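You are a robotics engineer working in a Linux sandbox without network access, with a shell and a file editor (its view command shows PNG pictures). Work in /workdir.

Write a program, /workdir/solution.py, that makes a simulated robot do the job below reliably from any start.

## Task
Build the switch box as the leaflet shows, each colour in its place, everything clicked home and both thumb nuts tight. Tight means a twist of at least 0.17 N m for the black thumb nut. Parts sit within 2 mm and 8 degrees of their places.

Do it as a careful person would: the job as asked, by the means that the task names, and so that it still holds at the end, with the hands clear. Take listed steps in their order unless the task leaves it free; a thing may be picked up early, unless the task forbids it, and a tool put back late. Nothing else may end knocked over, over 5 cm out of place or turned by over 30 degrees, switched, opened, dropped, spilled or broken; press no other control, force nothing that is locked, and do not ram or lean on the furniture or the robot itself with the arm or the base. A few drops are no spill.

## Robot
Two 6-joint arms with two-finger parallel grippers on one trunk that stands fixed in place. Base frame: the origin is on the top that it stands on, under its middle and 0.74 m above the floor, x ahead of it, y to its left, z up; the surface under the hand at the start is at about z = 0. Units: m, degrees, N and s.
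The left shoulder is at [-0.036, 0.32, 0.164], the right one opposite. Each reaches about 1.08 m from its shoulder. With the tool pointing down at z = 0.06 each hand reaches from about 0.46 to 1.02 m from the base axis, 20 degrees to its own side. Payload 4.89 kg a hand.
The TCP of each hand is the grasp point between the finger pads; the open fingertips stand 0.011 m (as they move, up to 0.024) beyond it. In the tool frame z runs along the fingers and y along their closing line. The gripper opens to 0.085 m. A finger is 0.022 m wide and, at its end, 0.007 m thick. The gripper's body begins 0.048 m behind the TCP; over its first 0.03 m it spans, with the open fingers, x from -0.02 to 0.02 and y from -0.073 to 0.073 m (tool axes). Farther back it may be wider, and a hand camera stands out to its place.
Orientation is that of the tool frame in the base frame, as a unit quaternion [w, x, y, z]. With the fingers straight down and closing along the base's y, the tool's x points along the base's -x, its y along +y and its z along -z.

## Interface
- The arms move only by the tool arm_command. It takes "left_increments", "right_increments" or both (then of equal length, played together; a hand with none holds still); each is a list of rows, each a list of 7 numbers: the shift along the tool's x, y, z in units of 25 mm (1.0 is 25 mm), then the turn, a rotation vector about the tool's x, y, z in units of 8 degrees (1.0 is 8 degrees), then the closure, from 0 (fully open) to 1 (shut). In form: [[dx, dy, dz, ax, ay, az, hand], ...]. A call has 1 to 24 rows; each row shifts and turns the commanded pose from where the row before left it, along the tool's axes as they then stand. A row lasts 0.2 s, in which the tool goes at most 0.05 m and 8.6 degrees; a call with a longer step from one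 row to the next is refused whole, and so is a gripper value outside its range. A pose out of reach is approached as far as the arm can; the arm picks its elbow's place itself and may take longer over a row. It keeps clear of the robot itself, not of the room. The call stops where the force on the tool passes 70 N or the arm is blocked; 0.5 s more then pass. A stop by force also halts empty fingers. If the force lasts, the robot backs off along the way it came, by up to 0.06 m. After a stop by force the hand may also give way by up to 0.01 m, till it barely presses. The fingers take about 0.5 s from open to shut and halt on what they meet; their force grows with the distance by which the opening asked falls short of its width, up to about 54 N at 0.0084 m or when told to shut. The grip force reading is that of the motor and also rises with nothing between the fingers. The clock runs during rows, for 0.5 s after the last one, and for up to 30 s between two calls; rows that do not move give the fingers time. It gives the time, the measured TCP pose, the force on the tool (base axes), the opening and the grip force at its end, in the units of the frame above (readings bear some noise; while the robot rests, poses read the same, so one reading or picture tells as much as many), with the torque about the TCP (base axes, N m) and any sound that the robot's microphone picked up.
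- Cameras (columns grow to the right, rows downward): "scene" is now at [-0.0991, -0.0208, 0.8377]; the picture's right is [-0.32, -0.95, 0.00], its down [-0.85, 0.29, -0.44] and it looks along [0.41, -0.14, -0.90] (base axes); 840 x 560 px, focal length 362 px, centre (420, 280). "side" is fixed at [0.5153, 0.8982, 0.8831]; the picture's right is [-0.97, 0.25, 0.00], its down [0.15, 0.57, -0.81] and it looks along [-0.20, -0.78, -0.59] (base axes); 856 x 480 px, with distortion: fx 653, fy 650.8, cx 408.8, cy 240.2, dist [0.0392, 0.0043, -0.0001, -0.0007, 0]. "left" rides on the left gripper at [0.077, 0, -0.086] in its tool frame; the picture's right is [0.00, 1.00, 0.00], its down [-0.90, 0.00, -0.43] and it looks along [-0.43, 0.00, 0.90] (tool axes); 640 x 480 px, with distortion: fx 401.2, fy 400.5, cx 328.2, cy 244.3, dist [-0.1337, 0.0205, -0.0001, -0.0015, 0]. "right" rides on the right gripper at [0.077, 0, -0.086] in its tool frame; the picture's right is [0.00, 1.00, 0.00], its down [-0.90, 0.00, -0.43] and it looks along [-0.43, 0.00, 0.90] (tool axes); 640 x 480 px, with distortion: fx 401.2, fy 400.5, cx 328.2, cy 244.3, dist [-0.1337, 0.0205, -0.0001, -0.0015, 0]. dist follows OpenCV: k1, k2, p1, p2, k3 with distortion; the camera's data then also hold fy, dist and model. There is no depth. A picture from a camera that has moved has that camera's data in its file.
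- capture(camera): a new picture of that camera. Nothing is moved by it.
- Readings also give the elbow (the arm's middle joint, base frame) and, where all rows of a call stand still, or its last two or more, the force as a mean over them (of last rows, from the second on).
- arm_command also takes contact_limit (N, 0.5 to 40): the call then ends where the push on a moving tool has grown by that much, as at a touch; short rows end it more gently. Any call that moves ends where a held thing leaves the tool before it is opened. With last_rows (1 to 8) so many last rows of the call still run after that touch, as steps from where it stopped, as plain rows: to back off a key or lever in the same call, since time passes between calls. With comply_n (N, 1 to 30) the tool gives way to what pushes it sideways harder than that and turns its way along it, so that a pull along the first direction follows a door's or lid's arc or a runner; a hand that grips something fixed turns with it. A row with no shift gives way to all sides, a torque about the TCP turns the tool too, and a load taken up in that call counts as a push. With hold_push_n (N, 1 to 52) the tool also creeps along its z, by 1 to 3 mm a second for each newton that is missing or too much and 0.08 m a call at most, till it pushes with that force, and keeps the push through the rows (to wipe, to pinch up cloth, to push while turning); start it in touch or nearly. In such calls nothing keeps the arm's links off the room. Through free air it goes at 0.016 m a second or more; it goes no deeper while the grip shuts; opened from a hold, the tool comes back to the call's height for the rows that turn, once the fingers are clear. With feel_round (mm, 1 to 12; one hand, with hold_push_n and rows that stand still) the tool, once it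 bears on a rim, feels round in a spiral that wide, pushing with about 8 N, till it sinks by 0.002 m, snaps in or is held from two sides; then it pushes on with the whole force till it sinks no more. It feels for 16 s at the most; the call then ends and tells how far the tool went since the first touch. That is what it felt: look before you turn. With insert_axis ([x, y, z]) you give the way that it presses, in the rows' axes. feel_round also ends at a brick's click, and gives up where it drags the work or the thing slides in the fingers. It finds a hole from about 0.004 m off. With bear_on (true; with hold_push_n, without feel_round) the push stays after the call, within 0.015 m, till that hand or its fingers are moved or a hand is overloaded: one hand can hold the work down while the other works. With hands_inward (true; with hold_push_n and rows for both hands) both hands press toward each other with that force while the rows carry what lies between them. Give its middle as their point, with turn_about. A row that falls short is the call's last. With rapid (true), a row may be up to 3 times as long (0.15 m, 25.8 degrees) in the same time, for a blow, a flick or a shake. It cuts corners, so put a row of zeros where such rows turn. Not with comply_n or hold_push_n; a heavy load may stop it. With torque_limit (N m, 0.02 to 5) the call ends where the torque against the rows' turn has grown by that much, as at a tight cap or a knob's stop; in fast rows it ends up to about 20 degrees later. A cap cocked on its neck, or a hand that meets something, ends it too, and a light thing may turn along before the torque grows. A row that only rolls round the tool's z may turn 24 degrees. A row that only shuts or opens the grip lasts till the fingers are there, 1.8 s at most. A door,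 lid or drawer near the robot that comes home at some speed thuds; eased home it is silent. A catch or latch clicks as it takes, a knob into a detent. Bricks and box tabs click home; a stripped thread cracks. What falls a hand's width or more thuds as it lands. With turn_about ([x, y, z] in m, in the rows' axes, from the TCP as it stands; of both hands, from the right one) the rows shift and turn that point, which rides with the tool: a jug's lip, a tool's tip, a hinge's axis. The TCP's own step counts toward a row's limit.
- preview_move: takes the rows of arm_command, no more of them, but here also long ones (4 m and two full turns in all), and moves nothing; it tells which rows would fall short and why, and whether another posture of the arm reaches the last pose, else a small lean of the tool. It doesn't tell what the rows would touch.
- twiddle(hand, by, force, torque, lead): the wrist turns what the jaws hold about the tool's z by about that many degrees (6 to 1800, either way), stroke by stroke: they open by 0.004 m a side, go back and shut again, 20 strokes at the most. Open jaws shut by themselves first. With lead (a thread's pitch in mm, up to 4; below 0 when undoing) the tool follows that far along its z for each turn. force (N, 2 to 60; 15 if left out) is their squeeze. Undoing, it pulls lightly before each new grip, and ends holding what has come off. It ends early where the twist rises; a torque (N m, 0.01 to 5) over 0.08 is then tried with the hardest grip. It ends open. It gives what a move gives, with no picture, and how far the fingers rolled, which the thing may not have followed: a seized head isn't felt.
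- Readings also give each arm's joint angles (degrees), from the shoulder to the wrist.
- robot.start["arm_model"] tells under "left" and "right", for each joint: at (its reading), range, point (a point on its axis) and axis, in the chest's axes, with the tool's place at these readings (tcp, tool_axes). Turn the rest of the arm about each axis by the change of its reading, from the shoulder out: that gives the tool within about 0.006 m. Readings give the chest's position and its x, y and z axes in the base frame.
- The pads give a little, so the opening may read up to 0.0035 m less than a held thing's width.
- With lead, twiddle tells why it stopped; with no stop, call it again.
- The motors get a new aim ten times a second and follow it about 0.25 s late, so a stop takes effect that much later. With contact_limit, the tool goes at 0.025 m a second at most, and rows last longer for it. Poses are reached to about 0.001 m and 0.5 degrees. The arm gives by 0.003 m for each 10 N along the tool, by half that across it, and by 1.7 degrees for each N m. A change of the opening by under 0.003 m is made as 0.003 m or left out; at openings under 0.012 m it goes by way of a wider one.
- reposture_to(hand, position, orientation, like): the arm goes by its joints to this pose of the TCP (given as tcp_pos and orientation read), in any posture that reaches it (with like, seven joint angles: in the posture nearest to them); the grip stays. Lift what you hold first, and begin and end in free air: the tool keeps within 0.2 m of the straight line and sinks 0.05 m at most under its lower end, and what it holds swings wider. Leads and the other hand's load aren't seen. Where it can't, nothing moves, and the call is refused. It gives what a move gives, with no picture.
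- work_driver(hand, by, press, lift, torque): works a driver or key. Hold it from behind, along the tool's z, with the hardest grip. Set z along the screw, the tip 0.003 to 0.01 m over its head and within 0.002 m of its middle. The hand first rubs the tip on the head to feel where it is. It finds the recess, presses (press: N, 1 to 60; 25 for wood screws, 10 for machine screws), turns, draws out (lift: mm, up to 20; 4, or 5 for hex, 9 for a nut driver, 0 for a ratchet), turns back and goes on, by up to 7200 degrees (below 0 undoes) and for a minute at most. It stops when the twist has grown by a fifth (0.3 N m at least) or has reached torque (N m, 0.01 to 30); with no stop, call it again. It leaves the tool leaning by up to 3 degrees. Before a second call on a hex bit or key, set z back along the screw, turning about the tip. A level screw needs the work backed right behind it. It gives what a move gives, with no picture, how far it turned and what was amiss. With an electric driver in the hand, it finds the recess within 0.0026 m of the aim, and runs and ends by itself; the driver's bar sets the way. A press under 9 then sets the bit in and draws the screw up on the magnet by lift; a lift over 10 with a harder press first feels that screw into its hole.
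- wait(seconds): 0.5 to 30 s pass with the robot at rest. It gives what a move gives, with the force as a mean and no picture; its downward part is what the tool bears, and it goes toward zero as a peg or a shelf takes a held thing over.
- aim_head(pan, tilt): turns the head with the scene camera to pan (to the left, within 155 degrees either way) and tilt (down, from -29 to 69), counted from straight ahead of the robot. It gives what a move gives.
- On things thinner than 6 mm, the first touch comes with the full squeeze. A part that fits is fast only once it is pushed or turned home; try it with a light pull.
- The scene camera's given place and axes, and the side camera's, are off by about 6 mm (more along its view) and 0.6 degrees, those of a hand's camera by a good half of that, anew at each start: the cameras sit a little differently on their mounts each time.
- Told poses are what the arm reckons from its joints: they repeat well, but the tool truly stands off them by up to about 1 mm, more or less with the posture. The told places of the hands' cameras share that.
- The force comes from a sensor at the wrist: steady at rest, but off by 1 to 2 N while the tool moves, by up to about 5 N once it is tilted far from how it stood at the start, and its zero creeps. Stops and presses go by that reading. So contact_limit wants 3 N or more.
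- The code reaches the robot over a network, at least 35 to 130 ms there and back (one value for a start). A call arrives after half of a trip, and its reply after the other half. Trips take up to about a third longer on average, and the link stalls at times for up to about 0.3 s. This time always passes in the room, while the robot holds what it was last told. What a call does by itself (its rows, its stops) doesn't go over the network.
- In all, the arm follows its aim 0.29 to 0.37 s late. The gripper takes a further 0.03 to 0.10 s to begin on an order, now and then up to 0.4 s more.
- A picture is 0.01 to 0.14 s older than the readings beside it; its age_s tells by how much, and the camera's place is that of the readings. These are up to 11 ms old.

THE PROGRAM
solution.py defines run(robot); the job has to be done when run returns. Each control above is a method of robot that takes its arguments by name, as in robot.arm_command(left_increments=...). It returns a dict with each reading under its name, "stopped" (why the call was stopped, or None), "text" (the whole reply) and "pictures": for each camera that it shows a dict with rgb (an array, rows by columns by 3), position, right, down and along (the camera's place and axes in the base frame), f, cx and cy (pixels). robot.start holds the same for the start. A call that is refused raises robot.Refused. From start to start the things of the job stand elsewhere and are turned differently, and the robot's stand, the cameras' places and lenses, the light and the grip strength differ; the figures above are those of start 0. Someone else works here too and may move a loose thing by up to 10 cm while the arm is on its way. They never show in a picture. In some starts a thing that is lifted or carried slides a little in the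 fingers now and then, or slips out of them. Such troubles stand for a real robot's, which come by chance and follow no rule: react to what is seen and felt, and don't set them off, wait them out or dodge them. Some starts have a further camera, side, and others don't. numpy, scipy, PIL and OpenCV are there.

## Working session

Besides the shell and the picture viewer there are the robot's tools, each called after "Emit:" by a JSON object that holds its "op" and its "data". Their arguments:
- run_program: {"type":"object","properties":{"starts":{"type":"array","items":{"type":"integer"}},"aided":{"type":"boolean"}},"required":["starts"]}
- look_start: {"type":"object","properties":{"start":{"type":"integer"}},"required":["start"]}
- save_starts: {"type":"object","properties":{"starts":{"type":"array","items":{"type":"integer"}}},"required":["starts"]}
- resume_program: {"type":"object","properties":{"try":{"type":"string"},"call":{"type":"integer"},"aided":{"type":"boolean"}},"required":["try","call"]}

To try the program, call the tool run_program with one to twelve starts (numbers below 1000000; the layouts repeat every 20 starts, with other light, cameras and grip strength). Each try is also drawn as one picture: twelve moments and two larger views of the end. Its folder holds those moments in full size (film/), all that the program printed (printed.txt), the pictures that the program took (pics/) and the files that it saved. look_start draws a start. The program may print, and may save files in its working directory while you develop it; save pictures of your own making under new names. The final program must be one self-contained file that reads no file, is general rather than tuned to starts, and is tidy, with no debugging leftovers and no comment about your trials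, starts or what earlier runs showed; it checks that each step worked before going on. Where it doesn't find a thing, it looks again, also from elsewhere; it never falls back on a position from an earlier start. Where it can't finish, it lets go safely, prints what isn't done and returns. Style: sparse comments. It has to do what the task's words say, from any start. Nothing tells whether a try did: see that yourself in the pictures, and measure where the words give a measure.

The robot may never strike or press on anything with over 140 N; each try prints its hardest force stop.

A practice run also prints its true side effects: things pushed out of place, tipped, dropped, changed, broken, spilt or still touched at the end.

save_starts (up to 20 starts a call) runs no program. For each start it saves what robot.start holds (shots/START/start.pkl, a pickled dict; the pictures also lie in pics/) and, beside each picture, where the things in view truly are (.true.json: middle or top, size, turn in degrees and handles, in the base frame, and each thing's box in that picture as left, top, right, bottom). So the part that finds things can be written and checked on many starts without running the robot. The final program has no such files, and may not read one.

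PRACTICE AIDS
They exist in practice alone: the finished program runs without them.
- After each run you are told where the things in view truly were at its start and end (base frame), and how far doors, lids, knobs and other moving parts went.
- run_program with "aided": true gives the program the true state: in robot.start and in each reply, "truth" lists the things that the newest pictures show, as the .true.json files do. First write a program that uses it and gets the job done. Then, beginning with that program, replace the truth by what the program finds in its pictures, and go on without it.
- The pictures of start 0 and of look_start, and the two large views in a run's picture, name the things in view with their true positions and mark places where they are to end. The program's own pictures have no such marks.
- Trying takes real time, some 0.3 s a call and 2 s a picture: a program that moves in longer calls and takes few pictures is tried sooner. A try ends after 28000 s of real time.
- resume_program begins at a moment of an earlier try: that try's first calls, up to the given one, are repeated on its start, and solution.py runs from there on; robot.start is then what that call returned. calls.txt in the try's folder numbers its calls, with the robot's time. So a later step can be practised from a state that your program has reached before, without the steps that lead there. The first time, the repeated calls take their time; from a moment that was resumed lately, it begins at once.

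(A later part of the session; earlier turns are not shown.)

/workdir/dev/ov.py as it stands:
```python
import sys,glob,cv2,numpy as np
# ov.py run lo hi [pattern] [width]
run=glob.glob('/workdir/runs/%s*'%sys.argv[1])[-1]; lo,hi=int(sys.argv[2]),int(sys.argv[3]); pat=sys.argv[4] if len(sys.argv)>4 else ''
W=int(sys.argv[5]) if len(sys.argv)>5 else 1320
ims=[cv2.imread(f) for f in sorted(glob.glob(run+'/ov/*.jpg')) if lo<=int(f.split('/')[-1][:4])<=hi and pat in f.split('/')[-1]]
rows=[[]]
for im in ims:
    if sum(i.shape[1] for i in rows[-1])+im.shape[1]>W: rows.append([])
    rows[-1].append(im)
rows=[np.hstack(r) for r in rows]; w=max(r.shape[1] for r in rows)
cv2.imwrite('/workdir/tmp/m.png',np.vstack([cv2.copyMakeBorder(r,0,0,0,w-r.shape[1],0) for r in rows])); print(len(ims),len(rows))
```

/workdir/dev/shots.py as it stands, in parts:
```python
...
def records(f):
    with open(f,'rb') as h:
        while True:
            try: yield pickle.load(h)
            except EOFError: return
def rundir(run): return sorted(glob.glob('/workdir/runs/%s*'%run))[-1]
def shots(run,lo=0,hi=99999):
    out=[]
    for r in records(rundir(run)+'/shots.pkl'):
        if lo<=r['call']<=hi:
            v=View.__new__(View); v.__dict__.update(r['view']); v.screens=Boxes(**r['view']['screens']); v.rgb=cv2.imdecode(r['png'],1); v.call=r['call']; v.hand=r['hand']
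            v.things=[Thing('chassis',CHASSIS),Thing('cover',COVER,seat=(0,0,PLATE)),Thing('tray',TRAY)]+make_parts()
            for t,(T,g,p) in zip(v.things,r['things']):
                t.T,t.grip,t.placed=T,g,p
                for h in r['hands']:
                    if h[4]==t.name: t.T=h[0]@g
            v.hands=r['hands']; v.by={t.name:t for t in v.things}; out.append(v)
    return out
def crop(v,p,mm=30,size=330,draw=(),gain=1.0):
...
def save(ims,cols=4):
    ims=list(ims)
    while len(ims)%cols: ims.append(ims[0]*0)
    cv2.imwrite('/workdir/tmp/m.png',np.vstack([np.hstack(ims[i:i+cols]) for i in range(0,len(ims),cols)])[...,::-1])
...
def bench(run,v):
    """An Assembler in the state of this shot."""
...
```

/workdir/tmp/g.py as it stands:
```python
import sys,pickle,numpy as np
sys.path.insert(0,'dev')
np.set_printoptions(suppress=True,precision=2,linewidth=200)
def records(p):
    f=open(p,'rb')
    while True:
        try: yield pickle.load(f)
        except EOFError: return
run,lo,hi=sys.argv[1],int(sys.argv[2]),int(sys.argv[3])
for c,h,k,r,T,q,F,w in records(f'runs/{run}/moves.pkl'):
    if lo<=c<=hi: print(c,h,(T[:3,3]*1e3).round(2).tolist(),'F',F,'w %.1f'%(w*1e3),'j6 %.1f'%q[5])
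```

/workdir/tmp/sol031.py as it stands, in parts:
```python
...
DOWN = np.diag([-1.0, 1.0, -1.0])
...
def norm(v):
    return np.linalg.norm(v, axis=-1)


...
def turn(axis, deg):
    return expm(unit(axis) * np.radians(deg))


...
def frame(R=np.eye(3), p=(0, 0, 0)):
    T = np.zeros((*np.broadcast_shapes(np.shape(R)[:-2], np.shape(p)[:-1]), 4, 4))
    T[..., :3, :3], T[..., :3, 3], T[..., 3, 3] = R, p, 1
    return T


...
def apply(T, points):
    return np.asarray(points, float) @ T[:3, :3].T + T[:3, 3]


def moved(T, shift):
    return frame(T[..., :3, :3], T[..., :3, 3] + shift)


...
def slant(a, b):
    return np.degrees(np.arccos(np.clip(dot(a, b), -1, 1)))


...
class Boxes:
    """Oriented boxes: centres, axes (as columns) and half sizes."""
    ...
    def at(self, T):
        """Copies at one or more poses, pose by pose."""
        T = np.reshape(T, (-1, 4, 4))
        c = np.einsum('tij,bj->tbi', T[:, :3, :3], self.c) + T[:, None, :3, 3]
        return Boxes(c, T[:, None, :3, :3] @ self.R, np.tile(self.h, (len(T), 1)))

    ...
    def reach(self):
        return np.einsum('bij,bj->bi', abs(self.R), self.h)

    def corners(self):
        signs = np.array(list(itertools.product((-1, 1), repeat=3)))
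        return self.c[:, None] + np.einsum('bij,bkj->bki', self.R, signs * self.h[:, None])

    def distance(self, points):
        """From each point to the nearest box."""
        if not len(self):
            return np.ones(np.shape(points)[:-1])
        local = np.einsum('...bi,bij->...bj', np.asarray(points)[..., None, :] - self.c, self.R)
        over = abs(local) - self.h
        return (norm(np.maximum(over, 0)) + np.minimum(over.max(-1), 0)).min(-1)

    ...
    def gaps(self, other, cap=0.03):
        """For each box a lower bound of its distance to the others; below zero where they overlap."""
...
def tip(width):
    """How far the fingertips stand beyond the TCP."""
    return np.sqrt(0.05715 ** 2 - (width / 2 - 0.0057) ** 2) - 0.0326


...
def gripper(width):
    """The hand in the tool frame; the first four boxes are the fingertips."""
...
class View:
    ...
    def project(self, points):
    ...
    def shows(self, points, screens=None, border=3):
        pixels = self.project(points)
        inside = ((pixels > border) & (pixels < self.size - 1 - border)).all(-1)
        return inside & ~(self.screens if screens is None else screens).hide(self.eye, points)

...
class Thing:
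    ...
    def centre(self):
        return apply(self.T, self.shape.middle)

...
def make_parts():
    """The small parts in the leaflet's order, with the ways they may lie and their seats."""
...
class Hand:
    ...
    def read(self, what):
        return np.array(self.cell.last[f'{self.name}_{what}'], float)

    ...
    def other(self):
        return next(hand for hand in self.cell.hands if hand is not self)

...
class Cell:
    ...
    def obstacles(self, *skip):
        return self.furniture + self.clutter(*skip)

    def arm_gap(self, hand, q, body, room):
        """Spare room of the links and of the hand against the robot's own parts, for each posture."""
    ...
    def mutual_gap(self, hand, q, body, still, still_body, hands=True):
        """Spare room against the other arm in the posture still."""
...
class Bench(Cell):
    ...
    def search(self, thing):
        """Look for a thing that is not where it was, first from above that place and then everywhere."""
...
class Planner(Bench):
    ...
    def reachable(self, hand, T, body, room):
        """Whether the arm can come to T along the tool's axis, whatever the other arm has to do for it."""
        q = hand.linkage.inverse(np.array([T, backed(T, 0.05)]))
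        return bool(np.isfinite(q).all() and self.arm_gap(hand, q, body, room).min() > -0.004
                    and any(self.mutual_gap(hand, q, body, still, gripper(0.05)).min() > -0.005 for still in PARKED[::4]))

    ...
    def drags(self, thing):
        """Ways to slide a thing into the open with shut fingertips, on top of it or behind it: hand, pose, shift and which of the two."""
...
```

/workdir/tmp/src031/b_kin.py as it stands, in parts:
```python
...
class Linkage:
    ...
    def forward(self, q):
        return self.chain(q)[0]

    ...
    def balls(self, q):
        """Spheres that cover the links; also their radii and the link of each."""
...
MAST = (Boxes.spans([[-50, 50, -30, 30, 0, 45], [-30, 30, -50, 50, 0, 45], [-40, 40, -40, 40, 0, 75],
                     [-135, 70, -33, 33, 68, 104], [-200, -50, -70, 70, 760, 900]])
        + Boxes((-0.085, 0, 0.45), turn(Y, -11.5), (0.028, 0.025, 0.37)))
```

```bash
cd /workdir; export OMP_NUM_THREADS=1 OPENBLAS_NUM_THREADS=1; cat > tmp/t.py <<'E'
exec(open('dev/shots.py').read())
vs={v.call:v for v in shots('031_start69',670,680)}
v=vs[677]; b=bench('031_start69',v); t=b.by['red lamp']
F=b.furniture
print(np.c_[F.c-F.reach(),F.c+F.reach()]*1e3)
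v=vs[675]; im=v.rgb.copy()
for k in range(len(F)):
    cs=F[k:k+1].corners()[0]
    for i,j in itertools.combinations(range(8),2):
        if bin(i^j).count('1')==1:
            p=np.linspace(cs[i],cs[j],200); p=p[v.shows(p,Boxes())]
            for q in v.project(p) if len(p) else []: cv2.circle(im,(int(q[0]),int(q[1])),0,(255,0,255))
cv2.imwrite('tmp/m.png',np.hstack([im,vs[677].rgb])[...,::-1])
E
python3 tmp/t.py 2>&1 | tail -42
```

```text
 [  520.    -705.       0.    1000.    -680.     140.  ]
 [  520.    -685.       0.    1000.    -660.     140.  ]
 [  520.    -665.       0.    1000.    -640.     140.  ]
 [  520.    -645.       0.    1000.    -620.     140.  ]
 [  520.    -625.       0.    1000.    -600.     140.  ]
 [  520.    -605.       0.    1000.    -580.     140.  ]
 [  520.    -585.       0.    1000.    -560.     140.  ]
 [  520.    -565.       0.    1000.    -540.     140.  ]
 [  520.    -545.       0.    1000.    -520.     140.  ]
 [  520.    -525.       0.    1000.    -500.     140.  ]
 [  520.    -505.       0.    1000.    -480.     140.  ]
 [  520.    -485.       0.    1000.    -460.     140.  ]
 [  560.    -445.       0.    1000.    -420.     140.  ]
 [  560.    -425.       0.    1000.    -400.     140.  ]
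 [  560.    -405.       0.    1000.    -380.     140.  ]
 [  560.    -385.       0.    1000.    -360.     140.  ]
 [  565.    -365.       0.    1000.    -340.     140.  ]
 [  565.    -345.       0.    1000.    -320.     140.  ]
 [  565.    -325.       0.    1000.    -300.     140.  ]
 [  565.    -305.       0.    1000.    -280.     140.  ]
 [  570.    -285.       0.    1000.    -260.     140.  ]
 [  570.    -265.       0.    1000.    -240.     140.  ]
 [  570.    -245.       0.    1000.    -220.     140.  ]
 [  570.    -225.       0.    1000.    -200.     140.  ]
 [  575.    -205.       0.    1000.    -180.     140.  ]
 [  655.     415.       0.    1000.     440.     140.  ]
 [  655.     435.       0.    1000.     460.     140.  ]
 [  655.     455.       0.    1000.     480.     140.  ]
 [  605.     535.       0.    1000.     560.     140.  ]
 [  585.     555.       0.    1000.     580.     140.  ]
 [  585.     575.       0.    1000.     600.     140.  ]
 [  585.     595.       0.    1000.     620.     140.  ]
 [  585.     615.       0.    1000.     640.     140.  ]
 [  590.     635.       0.    1000.     660.     140.  ]
 [  590.     655.       0.    1000.     680.     140.  ]
 [  590.     675.       0.    1000.     700.     140.  ]
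 [  730.   -1500.       0.    1000.    1500.    1500.  ]
 [  400.     550.       0.    1000.    1500.     280.  ]
 [  400.   -1500.       0.    1000.    -800.     280.  ]
 [    0.     470.       0.     400.    1500.      35.  ]
 [  505.19   -19.02   -57.89   779.92   419.79   263.59]
 [  651.3    -21.41     2.38   825.95   413.58   263.34]]
```

View /workdir/tmp/m.png

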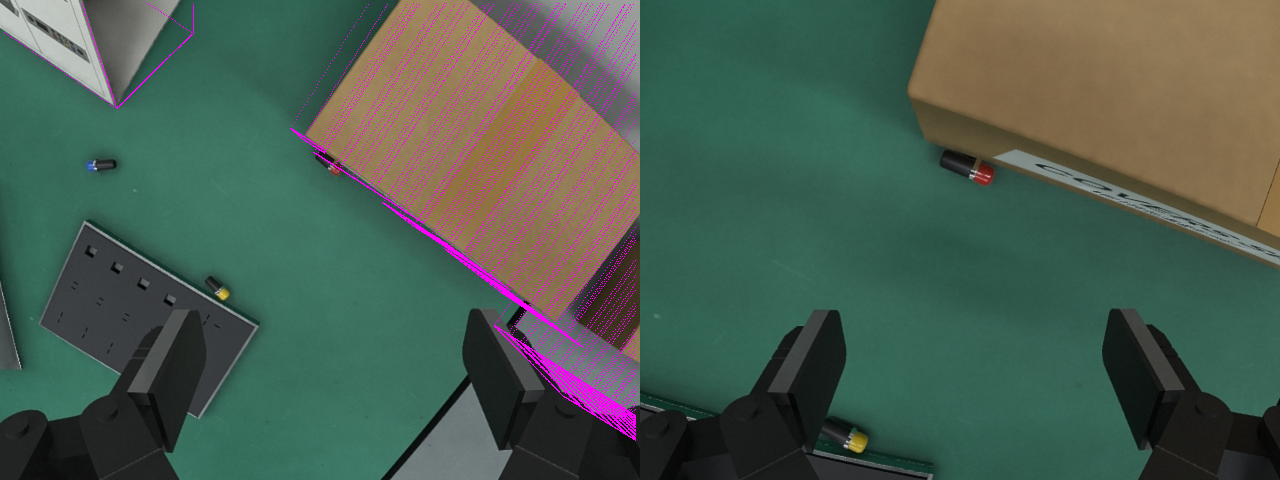

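```bash
cd /workdir; export OMP_NUM_THREADS=1 OPENBLAS_NUM_THREADS=1; cat > tmp/t.py <<'E'
exec(open('dev/shots.py').read())
vs={v.call:v for v in shots('031_start69',670,680)}
v=vs[679]; b=bench('031_start69',v); t=b.by['red lamp']
print(t.centre, b.mat.pitch)
room=b.obstacles(t); pts=apply(t.T,t.shape.points); spot=np.r_[t.centre[:2],pts[:,2].max()]
for tilt in (0,20,-20,30,-30,40,-40,50,-50):
    R=np.array([turn(Z,yaw)@DOWN@turn(Y,tilt) for yaw in range(0,360,15)])
    T=frame(R,spot-R@(-0.01*np.sign(tilt),0,tip(0))-.003*X)
    g=gripper(0).room(moved(T,-.001*Z),room,.01); k=np.argmax(g)
    print(tilt,k*15,round(g[k]*1e3,1),[b.reachable(h,T[k],gripper(0),room) for h in b.hands], (gripper(0).at(T[k]).gaps(room,.01)*1e3).round(0))
print(next(b.drags(t),None))
E
python3 tmp/t.py 2>&1 | tail -42
```

```text
[ 0.57 -0.21  0.01] 0.005
0 0 -25.2 [False, False] [ -6.  -6.  -4.  -4.  -9.  -9.  -9. -12.  -4. -12. -15. -25.  -8. -20.  10.]
20 180 -12.7 [True, True] [-13. -12.  -6.  -6.  -2.  -2.   3.  -5.  -2.  -5.   1.  -3.   1.  10. -12.]
-20 0 -12.7 [True, True] [-12. -13.  -6.  -6.  -2.  -2.  -2.  -5.   3.  -5.   1.  -3.   1. -11.  10.]
30 180 -12.7 [True, True] [-13. -12.  -6.  -6.   7.   7.  10.   5.   7.   5.  10.  10.  10.  10.  -2.]
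-30 0 -12.7 [True, True] [-12. -13.  -6.  -6.   7.   7.   7.   5.  10.   5.  10.  10.  10.   1.  10.]
40 180 -11.3 [True, True] [-11. -11.  -5.  -5.  10.  10.  10.  10.  10.  10.  10.  10.  10.  10.  10.]
-40 0 -11.3 [True, True] [-11. -11.  -5.  -5.  10.  10.  10.  10.  10.  10.  10.  10.  10.  10.  10.]
50 180 -8.7 [True, True] [-9. -9. -2. -2. 10. 10. 10. 10. 10. 10. 10. 10. 10. 10. 10.]
-50 0 -8.7 [True, True] [-9. -9. -2. -2. 10. 10. 10. 10. 10. 10. 10. 10. 10. 10. 10.]
None
```

```bash
cd /workdir; for s in 65 68 69 70 72 73 74 75 76 78; do echo "--- $s"; grep -E "=====|drag |confirm" runs/031_start$s/log.txt | grep -B1 -A1 " drag " | cut -c1-150 | head -24; done
```

```text
--- 65
1567.9 #884 ===== yellow lamp [263. -21.   6.]
1587.5 #893  drag yellow lamp left -> None cpu 0.0
1605.9 #902  drag yellow lamp left -> None cpu 0.0
1623.9 #911  drag yellow lamp left -> None cpu 0.0
1639.5 #920  drag yellow lamp left -> None cpu 0.0
1656.8 #929  drag yellow lamp left -> None cpu 0.1
1675.9 #938  drag yellow lamp left -> None cpu 0.1
1680.5 #942  confirm True merit 0.49 0.40 change [-0.3  0.   0.7] at [262.9 -15.    6.8] low 0.8 up [-1.  -0.   0.1]
--- 68
3352.7 #1315 ===== green lamp [ 85. -48.   6.]
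3382.0 #1326  drag green lamp left -> None cpu 0.2
3388.8 #1330  confirm True merit 0.49 0.50 change [0.  0.1 0. ] at [102.3 -55.8   6.1] low 0.1 up [-0.99  0.    0.1 ]
--- 69
--- 70
1533.6 #853 ===== blue lamp [ 400. -145.    6.]
1552.2 #862  drag blue lamp left -> None cpu 0.1
1557.5 #866  confirm True merit 0.53 0.44 change [0.1 0.1 0.3] at [ 411.4 -144.2    6.3] low 0.2 up [-0.99  0.    0.11]
--- 72
1828.1 #942 ===== blue lamp [ 401. -146.    6.]
1850.8 #952  drag blue lamp left -> None cpu 0.1
1855.1 #956  confirm True merit 0.53 0.44 change [-0.2  0.1  0.1] at [ 409.7 -142.3    6.1] low 0.0 up [-0.99  0.    0.11]
--- 73
--- 74
 249.7 #146 ===== yellow fuse [401. -89.   2.]
 268.4 #158  drag yellow fuse left -> None cpu 0.0
 286.1 #168  drag yellow fuse left -> None cpu 0.1
 301.6 #177  drag yellow fuse left -> None cpu 0.1
 409.9 #230  confirm True merit 0.21 0.20 change [2.4 1.6 1.1] at [412.1 -94.4   9.4] low 0.0 up [-0.03  0.01  1.  ]
--
1429.8 #985 ===== relay [333. -16.   8.]
1450.9 #996  drag relay left -> None cpu 0.1
1466.1 #1005  drag relay left -> None cpu 0.0
1471.2 #1009  confirm True merit 0.67 0.39 change [0.5 0.4 0.1] at [336.1 -15.4   8.5] low 0.8 up [0.   1.   0.03]
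1490.0 #1018  drag relay left -> None cpu 0.1
1504.7 #1027  drag relay left -> None cpu 0.0
1522.5 #1037  drag relay left -> None cpu 0.0
1539.4 #1046  drag relay left -> None cpu 0.0
1544.9 #1051 ===== relay [342. -15.   8.]
1564.0 #1060  drag relay left -> None cpu 0.0
1568.4 #1064  confirm False merit 0.69 0.12 change [0. 0. 0.] at [340.8 -12.7  16.1] low -0.1 up [-0.02  0.04  1.  ]
1585.1 #1073  drag relay left -> None cpu 0.0
1589.6 #1077  confirm False merit 0.35 0.21 change [0. 0. 0.] at [343.7 -16.5   9. ] low -1.1 up [-0.13 -0.98  0.14]
1605.8 #1086  drag relay left -> None cpu 0.0
1622.7 #1095  drag relay left -> None cpu 0.0
1642.8 #1106 ===== relay [347. -13.  10.]
1684.6 #1121  drag relay left -> None cpu 0.2
1702.5 #1130  drag relay left -> None cpu 0.1
--- 75
1691.0 #947 ===== blue lamp [391. 125.   6.]
1721.4 #960  drag blue lamp left -> None cpu 0.1
1782.9 #991  drag blue lamp left -> None cpu 0.1
1790.0 #995  confirm True merit 0.35 0.40 change [ 0.1 -0.   0.1] at [398.  128.4   6.1] low 0.1 up [-0.99 -0.    0.1 ]
--- 76
1069.1 #548 ===== green rocker [95.  5.  7.]
1089.5 #557  drag green rocker left -> None cpu 0.0
1104.4 #565  confirm True merit 0.61 0.57 change [-0.2  0.3  0.1] at [96.3  5.2  7. ] low 0.0 up [1.   0.01 0.1 ]
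--
1244.4 #677 ===== blue rocker [243. 185.   7.]
1266.6 #687  drag blue rocker left -> None cpu 0.1
1273.6 #692  confirm True merit 0.52 0.47 change [-0.   0.6  0.2] at [225.  185.6  10.3] low 0.0 up [0.02 1.   0.04]
--- 78
1334.1 #687 ===== red lamp [ 299. -248.    6.]
1359.0 #698  drag red lamp left -> None cpu 0.0
1377.2 #707  drag red lamp left -> None cpu 0.1
1382.9 #711  confirm True merit 0.62 0.49 change [-0.   1.5  0.1] at [ 299.7 -272.1    6.1] low 0.1 up [-1.  -0.   0.1]
```

```bash
cd /workdir; cat > tmp/t.py <<'E'
exec(open('dev/shots.py').read())
import re
for s in (65,68,70,72,74,75,76,78):
    run='031_start%d'%s; M={r[0]:r for r in records(rundir(run)+'/moves.pkl')}
    R=[r for r in records(rundir(run)+'/shots.pkl')]; names=['chassis','cover','tray']+[p.name for p in make_parts()]; P={p.name:p for p in make_parts()}
    n=0
    for l in open(rundir(run)+'/log.txt'):
        m=re.search(r'#(\d+)\s+drag (.*) (left|right)',l)
        if not m or n>7: continue
        n+=1; c=int(m[1]); k=names.index(m[2]); sh=P[m[2]].shape
        a,b=M[c-3],M[c-2]; d=(b[4]-a[4])[:3,3]*1e3
        prev=[r for r in R if r['call']<c]; nxt=[r for r in R if r['call']>c]
        st=[r for r in R if r['call']>c][1]; T0=nxt[0]['things'][k][0]; T1=st['things'][k][0]
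        tipz=gripper(0).at(a[4]).corners()[...,2].min()*1e3
        print(s,c,m[2],'tilt %.0f tip z %.1f'%(slant(a[4][:3,2],-Z),tipz),'F',a[6].round(0),'->',b[6].round(0),'shift',d[:2].round(0),'believed',(apply(T0,sh.middle)[:2]*1e3).round(0),'next',(apply(T1,sh.middle)[:2]*1e3).round(0),'tip',(apply(a[4],[0,0,tip(0)])[:2]*1e3).round(0),'STOP' if b[3] else '')
E
python3 tmp/t.py
```

```text
65 893 yellow lamp tilt 0 tip z 12.4 F [ 0. -0.  4.] -> [0. 0. 0.] shift [-74.   0.] believed [188. -22.] next [188. -23.] tip [264. -21.] 
65 902 yellow lamp tilt 0 tip z 12.1 F [0. 0. 3.] -> [0. 0. 1.] shift [-75.   0.] believed [188. -23.] next [187. -22.] tip [264. -23.] 
65 911 yellow lamp tilt 0 tip z 12.4 F [-0.  0.  4.] -> [-0. -0.  1.] shift [-75.  -0.] believed [187. -22.] next [250.  -1.] tip [262. -23.] 
65 920 yellow lamp tilt 0 tip z 12.2 F [-0. -0.  3.] -> [-0. -1.  1.] shift [-13.  22.] believed [250.  -1.] next [188. -18.] tip [262. -22.] 
65 929 yellow lamp tilt 0 tip z 12.6 F [-0. -0.  4.] -> [0. 0. 1.] shift [-75.   0.] believed [188. -18.] next [198.  19.] tip [264. -18.] 
65 938 yellow lamp tilt 0 tip z 12.4 F [0. 0. 3.] -> [ 0. -0.  1.] shift [-65.  38.] believed [198.  19.] next [263. -15.] tip [263. -19.] 
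68 1326 green lamp tilt 20 tip z 11.3 F [ 1. -0.  3.] -> [ 1. -0.  1.] shift [74.  1.] believed [160. -47.] next [102. -56.] tip [ 85. -39.] 
70 862 blue lamp tilt 0 tip z 12.5 F [ 0. -0.  3.] -> [-1.  0.  0.] shift [49.  0.] believed [ 450. -145.] next [ 411. -144.] tip [ 400. -145.] 
72 952 blue lamp tilt 0 tip z 12.4 F [-1. -0.  3.] -> [-1.  0. -0.] shift [49.  0.] believed [ 451. -146.] next [ 410. -142.] tip [ 401. -146.] 
74 158 yellow fuse tilt 0 tip z 4.6 F [-1.  0.  5.] -> [ 0. -0.  6.] shift [25.  0.] believed [427. -89.] next [426. -88.] tip [402. -89.] 
74 168 yellow fuse tilt 0 tip z 4.8 F [ 1. -2.  5.] -> [-1. -0.  4.] shift [24. -0.] believed [426. -88.] next [ 424. -101.] tip [402. -89.] 
74 177 yellow fuse tilt 0 tip z 4.7 F [-0.  1.  3.] -> [-0.  0.  0.] shift [ 21. -12.] believed [ 424. -101.] next [ 424. -101.] tip [403. -89.] 
74 996 relay tilt 0 tip z 15.2 F [-0.  1.  2.] -> [2. 3. 3.] shift [13.  8.] believed [377.   9.] next [355.  -4.] tip [334. -16.] STOP
74 1005 relay tilt 0 tip z 15.1 F [-0.  1.  3.] -> [-1. -0.  6.] shift [22. 12.] believed [355.  -4.] next [336. -16.] tip [333. -17.] 
74 1018 relay tilt 0 tip z 15.2 F [-1.  1.  3.] -> [-0.  1. -0.] shift [42. 25.] believed [379.  10.] next [360.  -3.] tip [336. -15.] 
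74 1027 relay tilt 0 tip z 14.8 F [-1.  2.  5.] -> [2. 3. 3.] shift [4. 2.] believed [360.  -3.] next [382.  10.] tip [339. -16.] STOP
74 1037 relay tilt 0 tip z 15.0 F [-0.  1.  2.] -> [-0.  1. -0.] shift [43. 24.] believed [382.  10.] next [384.  10.] tip [339. -16.] 
75 960 blue lamp tilt 0 tip z 12.3 F [0. 0. 3.] -> [ 0. -0. -0.] shift [ 38. -31.] believed [430.  94.] next [430.  94.] tip [392. 125.] 
75 991 blue lamp tilt 0 tip z 12.2 F [0. 0. 3.] -> [ 0. -0.  0.] shift [30. 39.] believed [423. 164.] next [398. 128.] tip [392. 125.] 
76 557 green rocker tilt 20 tip z 13.2 F [-0.  0.  3.] -> [ 0. -0.  0.] shift [75.  1.] believed [172.   5.] next [96.  4.] tip [87.  4.] 
76 687 blue rocker tilt 0 tip z 13.6 F [0. 1. 3.] -> [ 0.  0. -0.] shift [-50.   0.] believed [194. 185.] next [225. 185.] tip [245. 184.] 
78 698 red lamp tilt 0 tip z 12.9 F [-1.  1.  3.] -> [0. 1. 0.] shift [ -1. -49.] believed [ 298. -297.] next [ 275. -302.] tip [ 298. -248.] 
78 707 red lamp tilt 0 tip z 12.2 F [-0.  1.  4.] -> [0. 1. 1.] shift [-25. -42.] believed [ 275. -302.] next [ 300. -274.] tip [ 300. -260.] 
```

```bash
cd /workdir; cat > tmp/t.py <<'E'
exec(open('dev/shots.py').read())
ims=[]
cases=[(65,893,'yellow lamp'),(68,1326,'green lamp'),(70,862,'blue lamp'),(72,952,'blue lamp'),(74,158,'yellow fuse'),(74,996,'relay'),(75,960,'blue lamp'),(75,991,'blue lamp'),(76,557,'green rocker'),(76,687,'blue rocker'),(78,698,'red lamp'),(74,1300,'relay')]
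keep=[]
for s,c,name in cases:
    vs=shots('031_start%d'%s,c-14,c+12); v=[x for x in vs if x.call<c][-1]; w=[x for x in vs if x.call>c][0]
    t=v.by[name]; ims.append(crop(v,t.centre,60)); keep.append((s,v.call,name))
print(keep); save(ims)
E
python3 tmp/t.py
```

```text
[(65, 886, 'yellow lamp'), (68, 1317, 'green lamp'), (70, 855, 'blue lamp'), (72, 945, 'blue lamp'), (74, 151, 'yellow fuse'), (74, 989, 'relay'), (75, 953, 'blue lamp'), (75, 984, 'blue lamp'), (76, 550, 'green rocker'), (76, 680, 'blue rocker'), (78, 691, 'red lamp'), (74, 1298, 'relay')]
```

View /workdir/tmp/m.png

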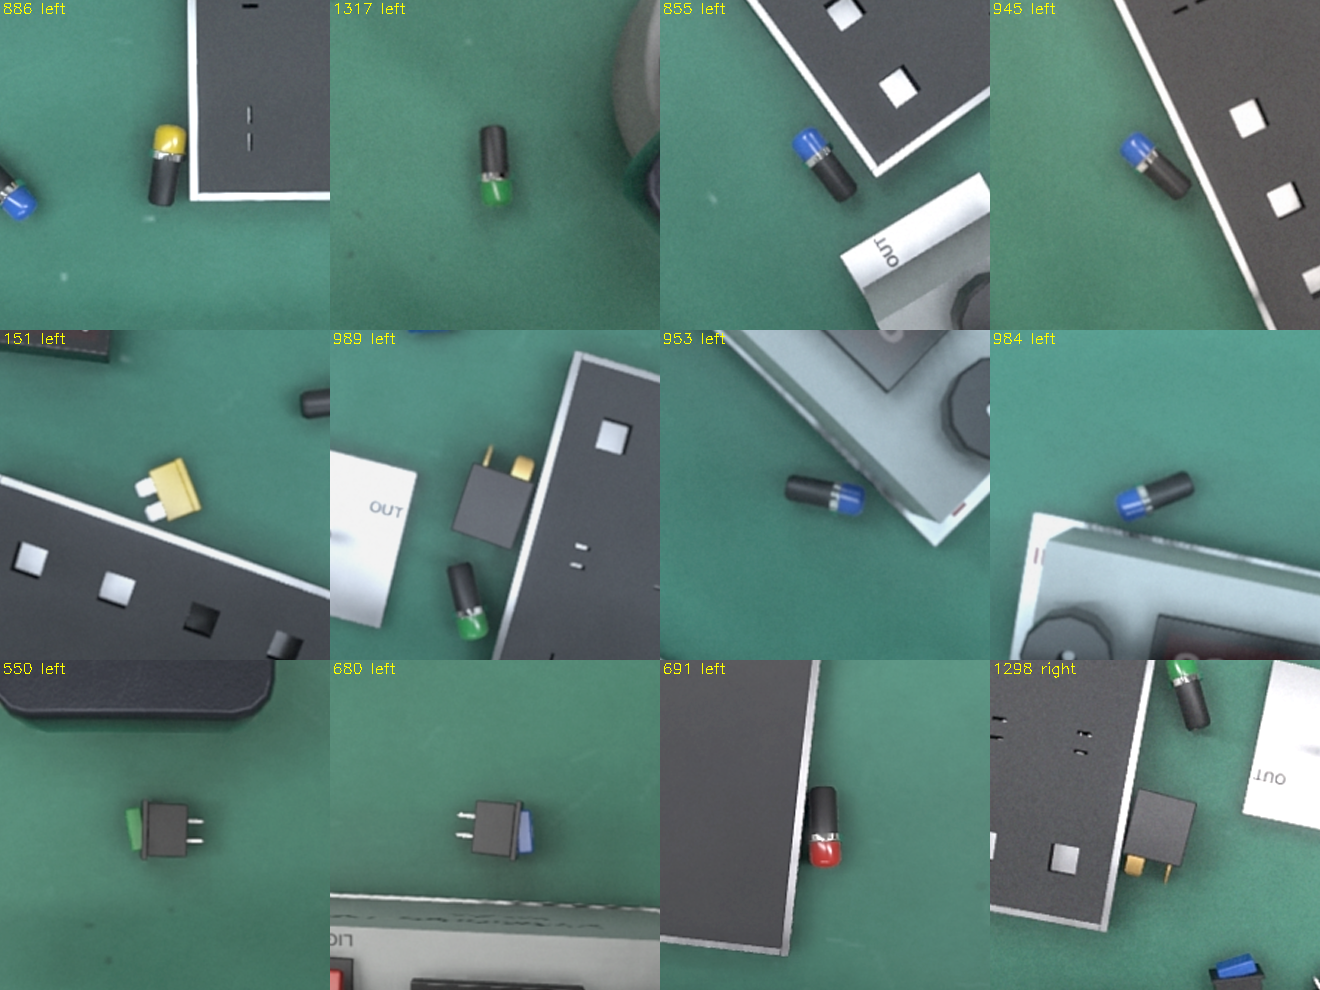

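```bash
cd /workdir; grep -n -B12 "SETBACK relay the grip missed" runs/031_start74/log.txt | cut -c1-190 | sed -n '1,13p;29,41p'; echo; grep -B9 "SETBACK.*grip missed" runs/031_start70/log.txt | cut -c1-190 | grep -E "confirm|SETBACK|any_pick|!"
```

```text
537-1707.8 #1134  adjusted relay -> None cpu 0.0
538-1707.8 #1134  any_pick relay -> None cpu 1.0
539-1712.9 #1136    spot rrelay 0.40
540-1712.9 #1136  any_pick relay -> None cpu 1.0
541-1727.7 #1143  drag relay left -> None cpu 0.0
542-1727.7 #1143  any_pick relay -> pick left w22.4 o33.4 tilt0 p[ 2.1  0.  19.7] cpu 0.1
543-1730.3 #1145    spot rrelay 0.18
544-1730.3 #1145   locate relay -> False cpu 0.3
545-1730.3 #1145    spot rrelay 0.47
546-1730.3 #1145  any_pick relay -> pick left w22.4 o33.4 tilt13 p[ 0.1  0.  25.8] cpu 0.1
547-1738.6 #1148  confirm True merit 0.52 0.41 change [ 0.4 -0.1  0. ] at [353.7 -12.4   8.6] low 0.0 up [ 0.09  1.   -0.01]
548-1746.7 #1154 pick_up relay TROUBLE the grip missed
549:1746.7 #1154 SETBACK relay the grip missed
594-1969.1 #1255  drag relay left -> None cpu 0.2
595-1969.1 #1255  any_pick relay -> pick left w22.4 o33.4 tilt0 p[-0.1 -0.  29.1] cpu 0.2
596-1976.2 #1258    spot rrelay 0.00
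597-1976.2 #1258   locate relay -> False cpu 0.8
598-1976.2 #1258    spot rrelay 0.43
599-1976.2 #1258  any_pick relay -> pick left w15.0 o26.0 tilt26 p[ 0.  0. 37.] cpu 0.0
600-1985.0 #1261  confirm False merit 0.66 0.14 change [0. 0. 0.] at [346.6 -17.8  17.7] low 1.4 up [-0.14 -0.42  0.9 ]
601-1985.0 #1261  any_pick relay -> pick left w15.0 o26.0 tilt26 p[-0.   0.  33.5] cpu 0.0
602-1992.9 #1264    spot rrelay 0.27
603-1992.9 #1264  any_pick relay -> pick left w15.0 o26.0 tilt22 p[-0.   0.  33.5] cpu 0.0
604-1996.8 #1266  confirm True merit 0.53 0.27 change [-0.1  0.3 -1.2] at [344.8 -19.5  19.3] low 2.1 up [-0.02 -0.39  0.92]
605-2004.5 #1272 pick_up relay TROUBLE the grip missed
606:2004.5 #1272 SETBACK relay the grip missed

 374.6 #240   !  heard: snap
 377.9 #243  any_pick relay -> pick left w22.4 o33.4 tilt0 p[ 1.   0.  17.2] cpu 0.2
 387.7 #247  any_pick relay -> pick left w22.4 o33.4 tilt0 p[-1.   0.  17.2] cpu 0.1
 395.3 #252  confirm True merit 0.69 0.59 change [0.2 0.  0.2] at [ 211.5 -422.2    7.6] low 0.0 up [ 0.    1.   -0.01]
 402.9 #257 SETBACK relay the grip missed
 420.5 #265  any_pick relay -> pick left w22.4 o33.4 tilt1 p[-1.   0.  18.3] cpu 0.1
 429.5 #269  any_pick relay -> pick left w22.4 o33.4 tilt0 p[-0.1 -0.  17.2] cpu 0.2
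 435.6 #272  confirm True merit 0.71 0.61 change [-0.1  0.6  0.3] at [ 211.7 -422.     7.6] low 0.0 up [0.01 1.   0.01]
 443.5 #277 SETBACK relay the grip missed
 589.8 #372  any_pick first nut -> pick left w24.7 o35.7 tilt0 p[ 0.   0.  31.2] cpu 0.0
 597.3 #376  any_pick first nut -> pick left w24.7 o35.7 tilt0 p[ 0.   0.  31.2] cpu 0.0
 600.0 #379  confirm True merit 0.56 0.61 change [-0.1 -0.2 -0. ] at [ 208.3 -346.1    8. ] low -0.0 up [-0.  0.  1.]
 607.2 #384 SETBACK first nut the grip missed
```

```bash
cd /workdir; python3 tmp/g.py 031_start70 251 257; python3 tmp/g.py 031_start70 273 277; python3 tmp/g.py 031_start70 378 384; grep -E "#(25[0-7]|27[3-7]|38[0-4]) " runs/031_start70/log.txt | cut -c1-200; python3 - <<'E'
exec(open('dev/shots.py').read())
M={r[0]:r for r in records(rundir('031_start70')+'/moves.pkl')}
for c in (251,253,254,255,378,380,381,382): print(c,M[c][5],M[c][3])
E
python3 tmp/g.py 031_start74 1149 1154; python3 dev/ov.py 031_start74 1140 1400 confirm
```

```text
251 left [206.5, -430.6, 69.4] F [ 0.2 -0.4 -0.6] w 33.3 j6 127.9
253 left [205.6, -429.3, 54.8] F [-0.2 -0.3  0.3] w 33.3 j6 128.5
254 left [206.3, -429.6, 50.0] F [ 0.1 -0.1  0.6] w 33.3 j6 128.4
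255 left [206.2, -429.6, 50.1] F [ 0.1 -0.2  0.9] w 33.3 j6 128.4
256 left [206.2, -429.6, 50.1] F [ 0.1 -0.1  0.7] w 33.3 j6 128.4
257 left [206.4, -429.5, 99.6] F [ 0.2 -0.1 -0.7] w 33.3 j6 128.4
273 left [208.3, -428.8, 64.3] F [0.4 0.1 0.4] w 33.7 j6 -51.4
274 left [208.0, -428.7, 50.5] F [0.7 0.3 0.8] w 33.7 j6 -51.4
275 left [208.0, -429.1, 46.2] F [-0.3 -0.3  0.8] w 33.7 j6 -51.4
276 left [208.0, -429.1, 46.2] F [-0.2 -0.3  0.9] w 33.7 j6 -51.4
277 left [208.0, -429.4, 96.5] F [-0.6 -0.5 -0.2] w 33.7 j6 -51.4
378 left [208.8, -344.7, 76.0] F [ 0.3 -0.1  0.2] w 35.3 j6 66.8
380 left [207.7, -346.7, 61.6] F [ 0.5 -0.3  1.1] w 35.3 j6 66.9
381 left [208.0, -346.7, 51.1] F [0.4 0.1 0.8] w 35.3 j6 66.9
382 left [208.0, -346.7, 51.1] F [0.3 0.2 1. ] w 35.3 j6 66.9
383 left [208.0, -346.6, 51.1] F [0.3 0.  1. ] w 35.3 j6 66.9
384 left [207.9, -346.5, 100.8] F [0.2 0.  0.4] w 35.3 j6 66.9
 394.2 #250  drive left -> False cpu 0.0
 395.3 #252  confirm True merit 0.69 0.59 change [0.2 0.  0.2] at [ 211.5 -422.2    7.6] low 0.0 up [ 0.    1.   -0.01]
 402.9 #257 pick_up relay TROUBLE the grip missed
 402.9 #257 SETBACK relay the grip missed
 443.5 #277 pick_up relay TROUBLE the grip missed
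 443.5 #277 SETBACK relay the grip missed
 607.2 #384 pick_up first nut TROUBLE the grip missed
 607.2 #384 SETBACK first nut the grip missed
251 [ 71.2  59.7  40.1  99.6  89.6 127.9] None
253 [ 71.3  59.5  42.8 102.8  89.8 128.5] None
254 [ 71.2  59.8  43.  103.3  89.8 128.4] None
255 [ 71.2  59.7  43.  103.3  89.8 128.4] None
378 [ 69.1  45.4  66.2 111.7  90.1  66.8] None
380 [ 69.2  46.5  66.5 113.1  90.   66.9] None
381 [ 69.2  47.1  67.1 114.3  90.   66.9] None
382 [ 69.2  47.1  67.1 114.3  90.   66.9] None
1149 left [364.7, -7.4, 65.7] F [-0.9  1.  -0.1] w 33.1 j6 -142.9
1150 left [363.8, -9.0, 41.9] F [-0.2  0.5  0.4] w 33.1 j6 -142.7
1151 left [363.7, -10.3, 36.4] F [-0.6  1.2  0. ] w 33.1 j6 -142.2
1152 left [364.2, -9.9, 39.3] F [-0.6  4.3 11.2] w 0.0 j6 -142.3
1153 left [364.1, -9.8, 39.3] F [-0.2  1.1  0.1] w 34.1 j6 -142.4
1154 left [365.7, -5.2, 85.7] F [-0.3  0.7 -0.7] w 34.1 j6 -142.9
13 7
```

View /workdir/tmp/m.png

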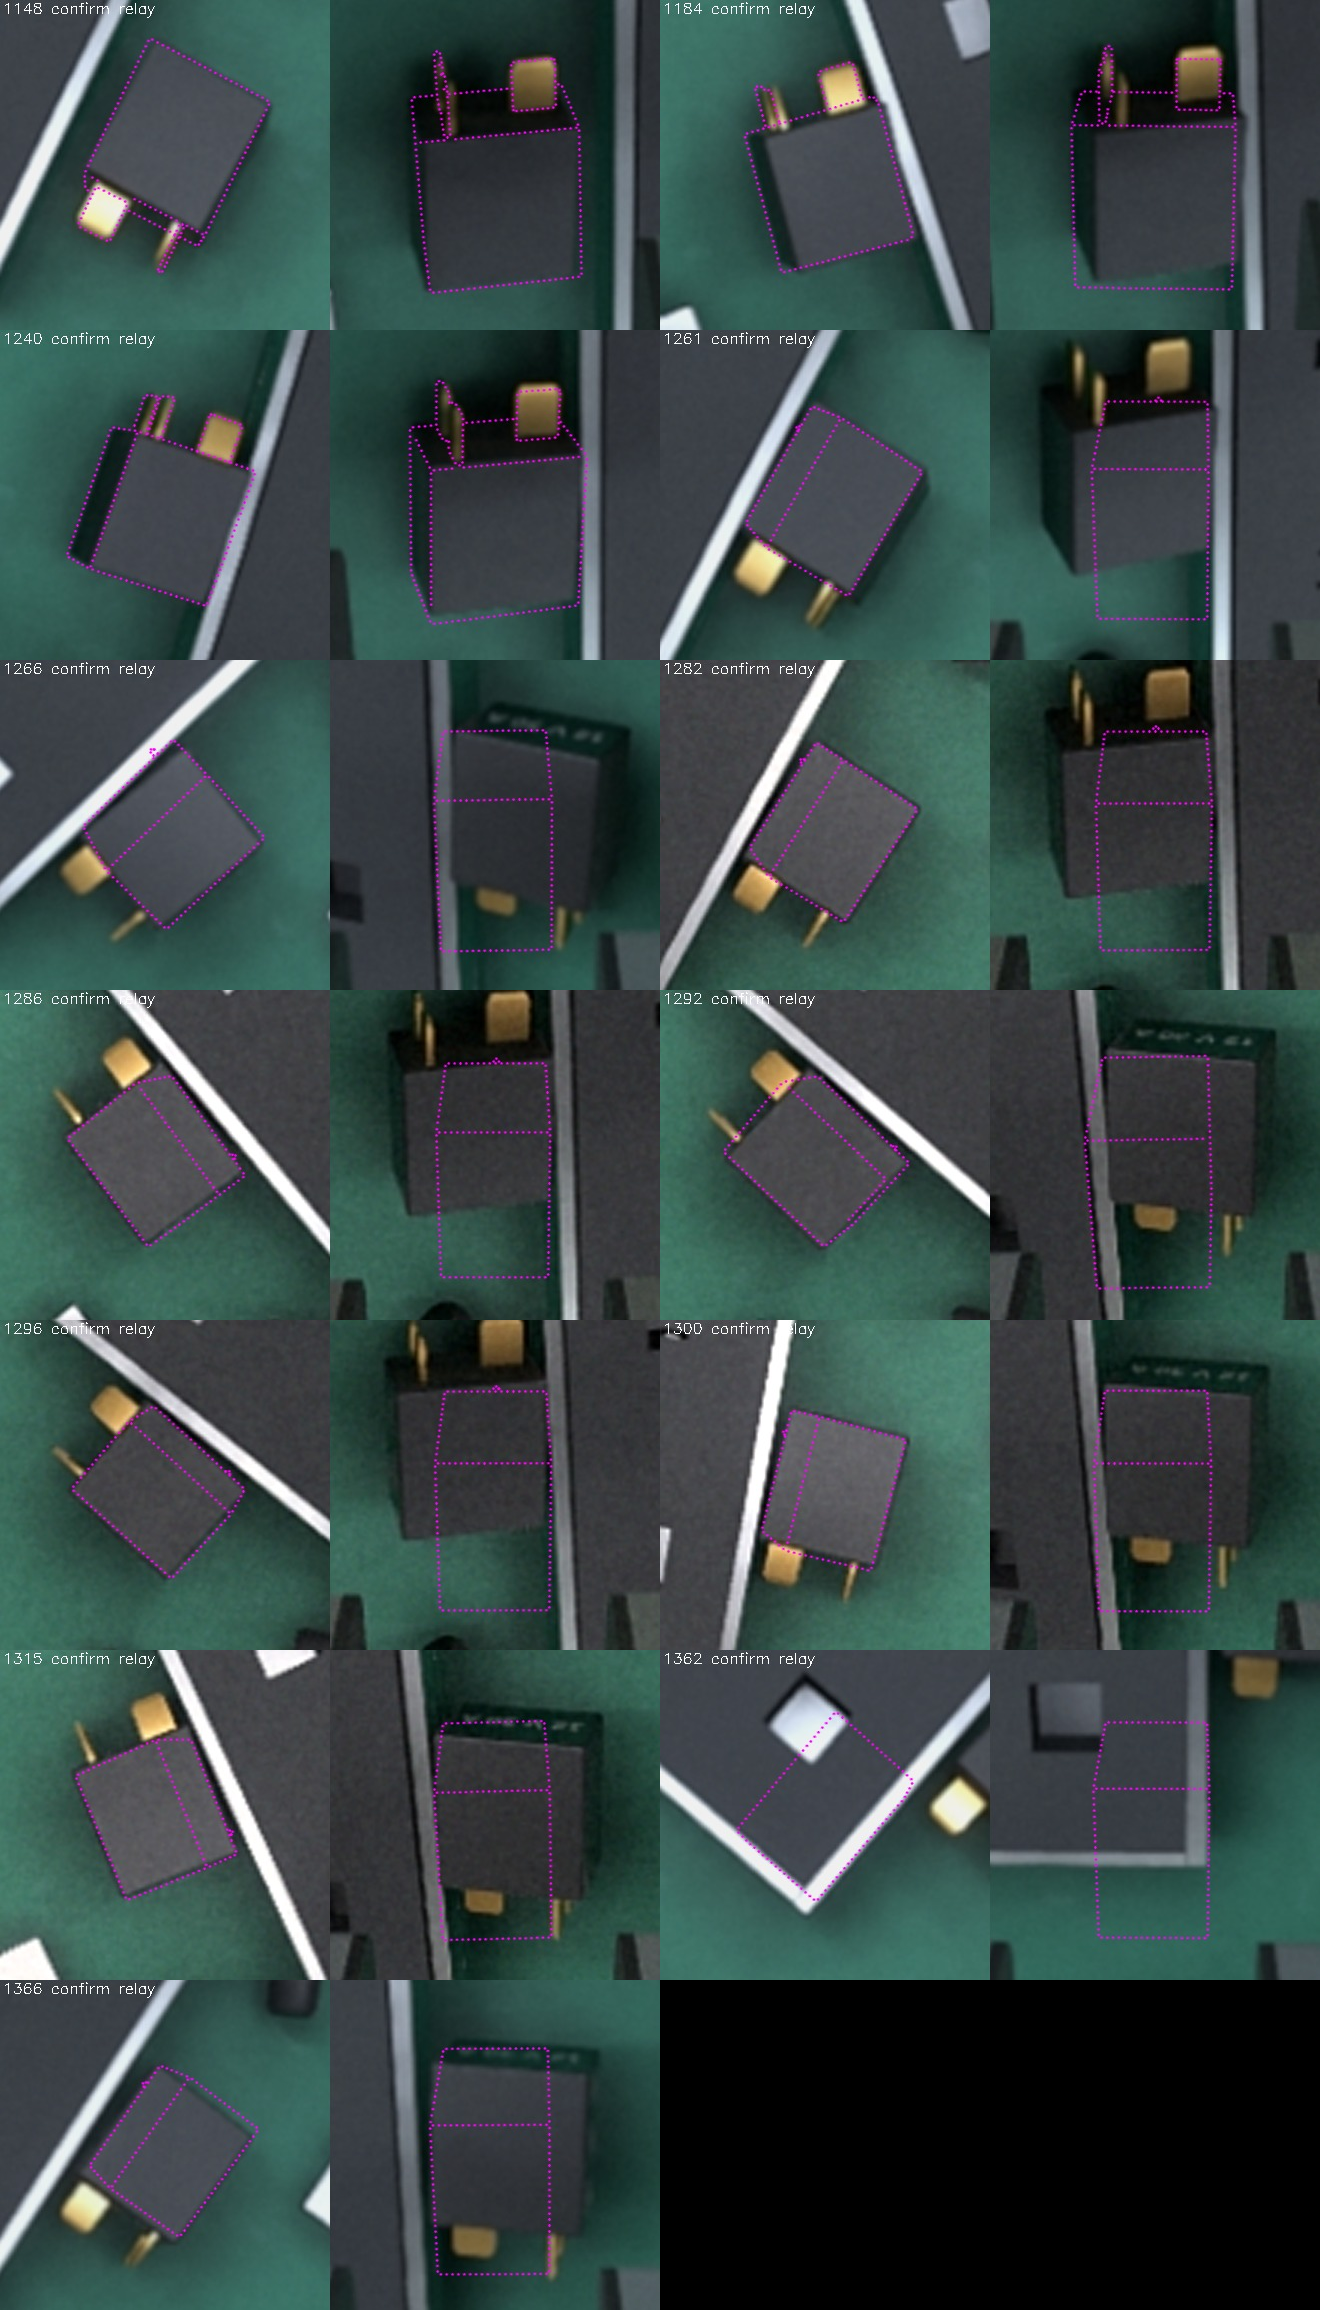

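```bash
cd /workdir; export OMP_NUM_THREADS=1; python3 - <<'E'
exec(open('dev/shots.py').read())
M={r[0]:r for r in records(rundir('031_start70')+'/moves.pkl')}
for c,m in ((252,255),(272,275),(379,382)):
    v=shots('031_start70',c,c)[0]; b=bench('031_start70',v); h=b.hands[0]; q=M[m][5]
    pl,ra,li=h.linkage.balls(q[None]); th=h.other.linkage.balls(h.other.joints)[0]
    d=norm(pl[0][:,None]-th)-ra[:,None]-ra; i,j=np.unravel_index(d.argmin(),d.shape)
    body=gripper(.033).at(h.linkage.forward(q)); e=body.distance(th)-ra
    print(h.other.joints, 'mutual',b.mutual_gap(h,q[None],gripper(.033),h.other.joints,h.other.body())*1e3,'balls',d.min()*1e3,li[i],li[j],'body',e.min()*1e3,li[e.argmin()],'arm',b.arm_gap(h,q[None],gripper(.033),b.obstacles())*1e3, 'mast',(MAST.distance(pl[0])-ra)[li>2].min()*1e3,li[li>2][(MAST.distance(pl[0])-ra)[li>2].argmin()])
E
sed -n 1,79p src/b_kin.py | grep -v '^$' | sed -n '1,22p;50,75p'; sed -n 102,110p src/b_kin.py; grep -E "^(25[3-5]|38[01])\b" runs/031_start70/calls.txt | cut -c1-300
```

```text
[  54.9  -29.9  107.9   77.9   89.8 -137.6] mutual [4.] balls 39.42475767892716 8 1 body 19.003765773915326 1 arm [-1.41] mast 10.585239938316949 4
[ 29.8 -38.   96.   58.1  89.8 -78.5] mutual [5.61] balls 40.59541283179775 8 1 body 20.613186277451902 1 arm [-1.52] mast 10.480176597216964 4
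[ 55.  -11.9  69.8  57.6  89.9 -46.7] mutual [-3.32] balls 57.32160521280978 8 1 body 11.68479207645802 1 arm [21.47] mast 33.465115937458464 4
# ---------------------------------------------------------------- arm and hand models
class Linkage:
    """Closed-form kinematics of one arm, in the posture family that it starts in."""
    def __init__(self, model, chest):
        joints = [0, 1, 3, 4, 5, 6]
        point = np.array(model['point'])[joints] + chest
        across = np.array(model['axis'])[1]
        self.limits = np.array(model['range'])[joints]
        self.base = point[0]
        self.side = np.sign(self.base[1])
        self.upper, self.fore = norm(cross(point[2:4] - point[1:3], across))
        self.offset = dot(point[4] - point[0], across)
        self.link = abs(dot(point[5] - point[4], np.array(model['axis'])[5]))
        self.tool = norm(np.array(model['tcp']) + chest - point[4] - self.link * self.side * np.array(model['axis'])[5])
    def chain(self, q):
        """Tool pose, the joints' places and the axis across the arm's plane."""
        a = np.radians(q)
        u = np.stack([np.cos(a[..., 0]), -self.side * np.sin(a[..., 0]), 0 * a[..., 0]], -1)
        n = cross(Z, u)
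        def way(lean):
            return np.sin(lean)[..., None] * u + np.cos(lean)[..., None] * Z
        elbow = self.base + self.upper * way(a[..., 1])
    def balls(self, q):
        """Spheres that cover the links; also their radii and the link of each."""
        T, elbow, wrist, centre, n = self.chain(q)
        side = n * np.sign(self.offset)
        base = self.base + 0 * n
        corner = wrist + abs(self.offset) * side
        links = [(base * [1, 1, 0] + 0.02 * Z, base * [1, 1, 0] + 0.03 * Z, 0.078, 1),
                 (base * [1, 1, 0] + 0.07 * Z, base + 0.02 * Z, 0.064, 4),
                 (base + 0.04 * side, base + 0.15 * side, 0.068, 4),
                 (base + 0.138 * side, elbow + 0.138 * side, 0.056, 12),
                 (elbow, elbow + 0.15 * side, 0.066, 5),
                 (elbow + 0.007 * side, wrist + 0.007 * side, 0.047, 12),
                 (wrist - 0.01 * side, corner, 0.047, 5),
                 (corner, centre, 0.047, 4),
                 (centre - 0.015 * T[..., :3, 2], centre + 0.1 * T[..., :3, 2], 0.044, 5)]
        places = [a[..., None, :] + np.linspace(0, 1, k)[:, None] * (b - a)[..., None, :] for a, b, _, k in links]
        counts = [link[3] for link in links]
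        return np.concatenate(places, -2), np.repeat([link[2] for link in links], counts), np.repeat(range(9), counts)


MOUNT = frame(turn(Y, -25.5) @ turn(Z, 90), (0.0769, 0, -0.0858))
TABLE = Boxes.spans([-100, 800, -1500, 1500, -100, 0])
BLANKET = TABLE.grown(0.025)
MAST = (Boxes.spans([[-50, 50, -30, 30, 0, 45], [-30, 30, -50, 50, 0, 45], [-40, 40, -40, 40, 0, 75],
                     [-135, 70, -33, 33, 68, 104], [-200, -50, -70, 70, 760, 900]])
        + Boxes((-0.085, 0, 0.45), turn(Y, -11.5), (0.028, 0.025, 0.37)))
253 396.5 s arm_command
254 397.6 s arm_command
255 400.9 s arm_command
380 601.2 s arm_command
381 602.5 s arm_command
```

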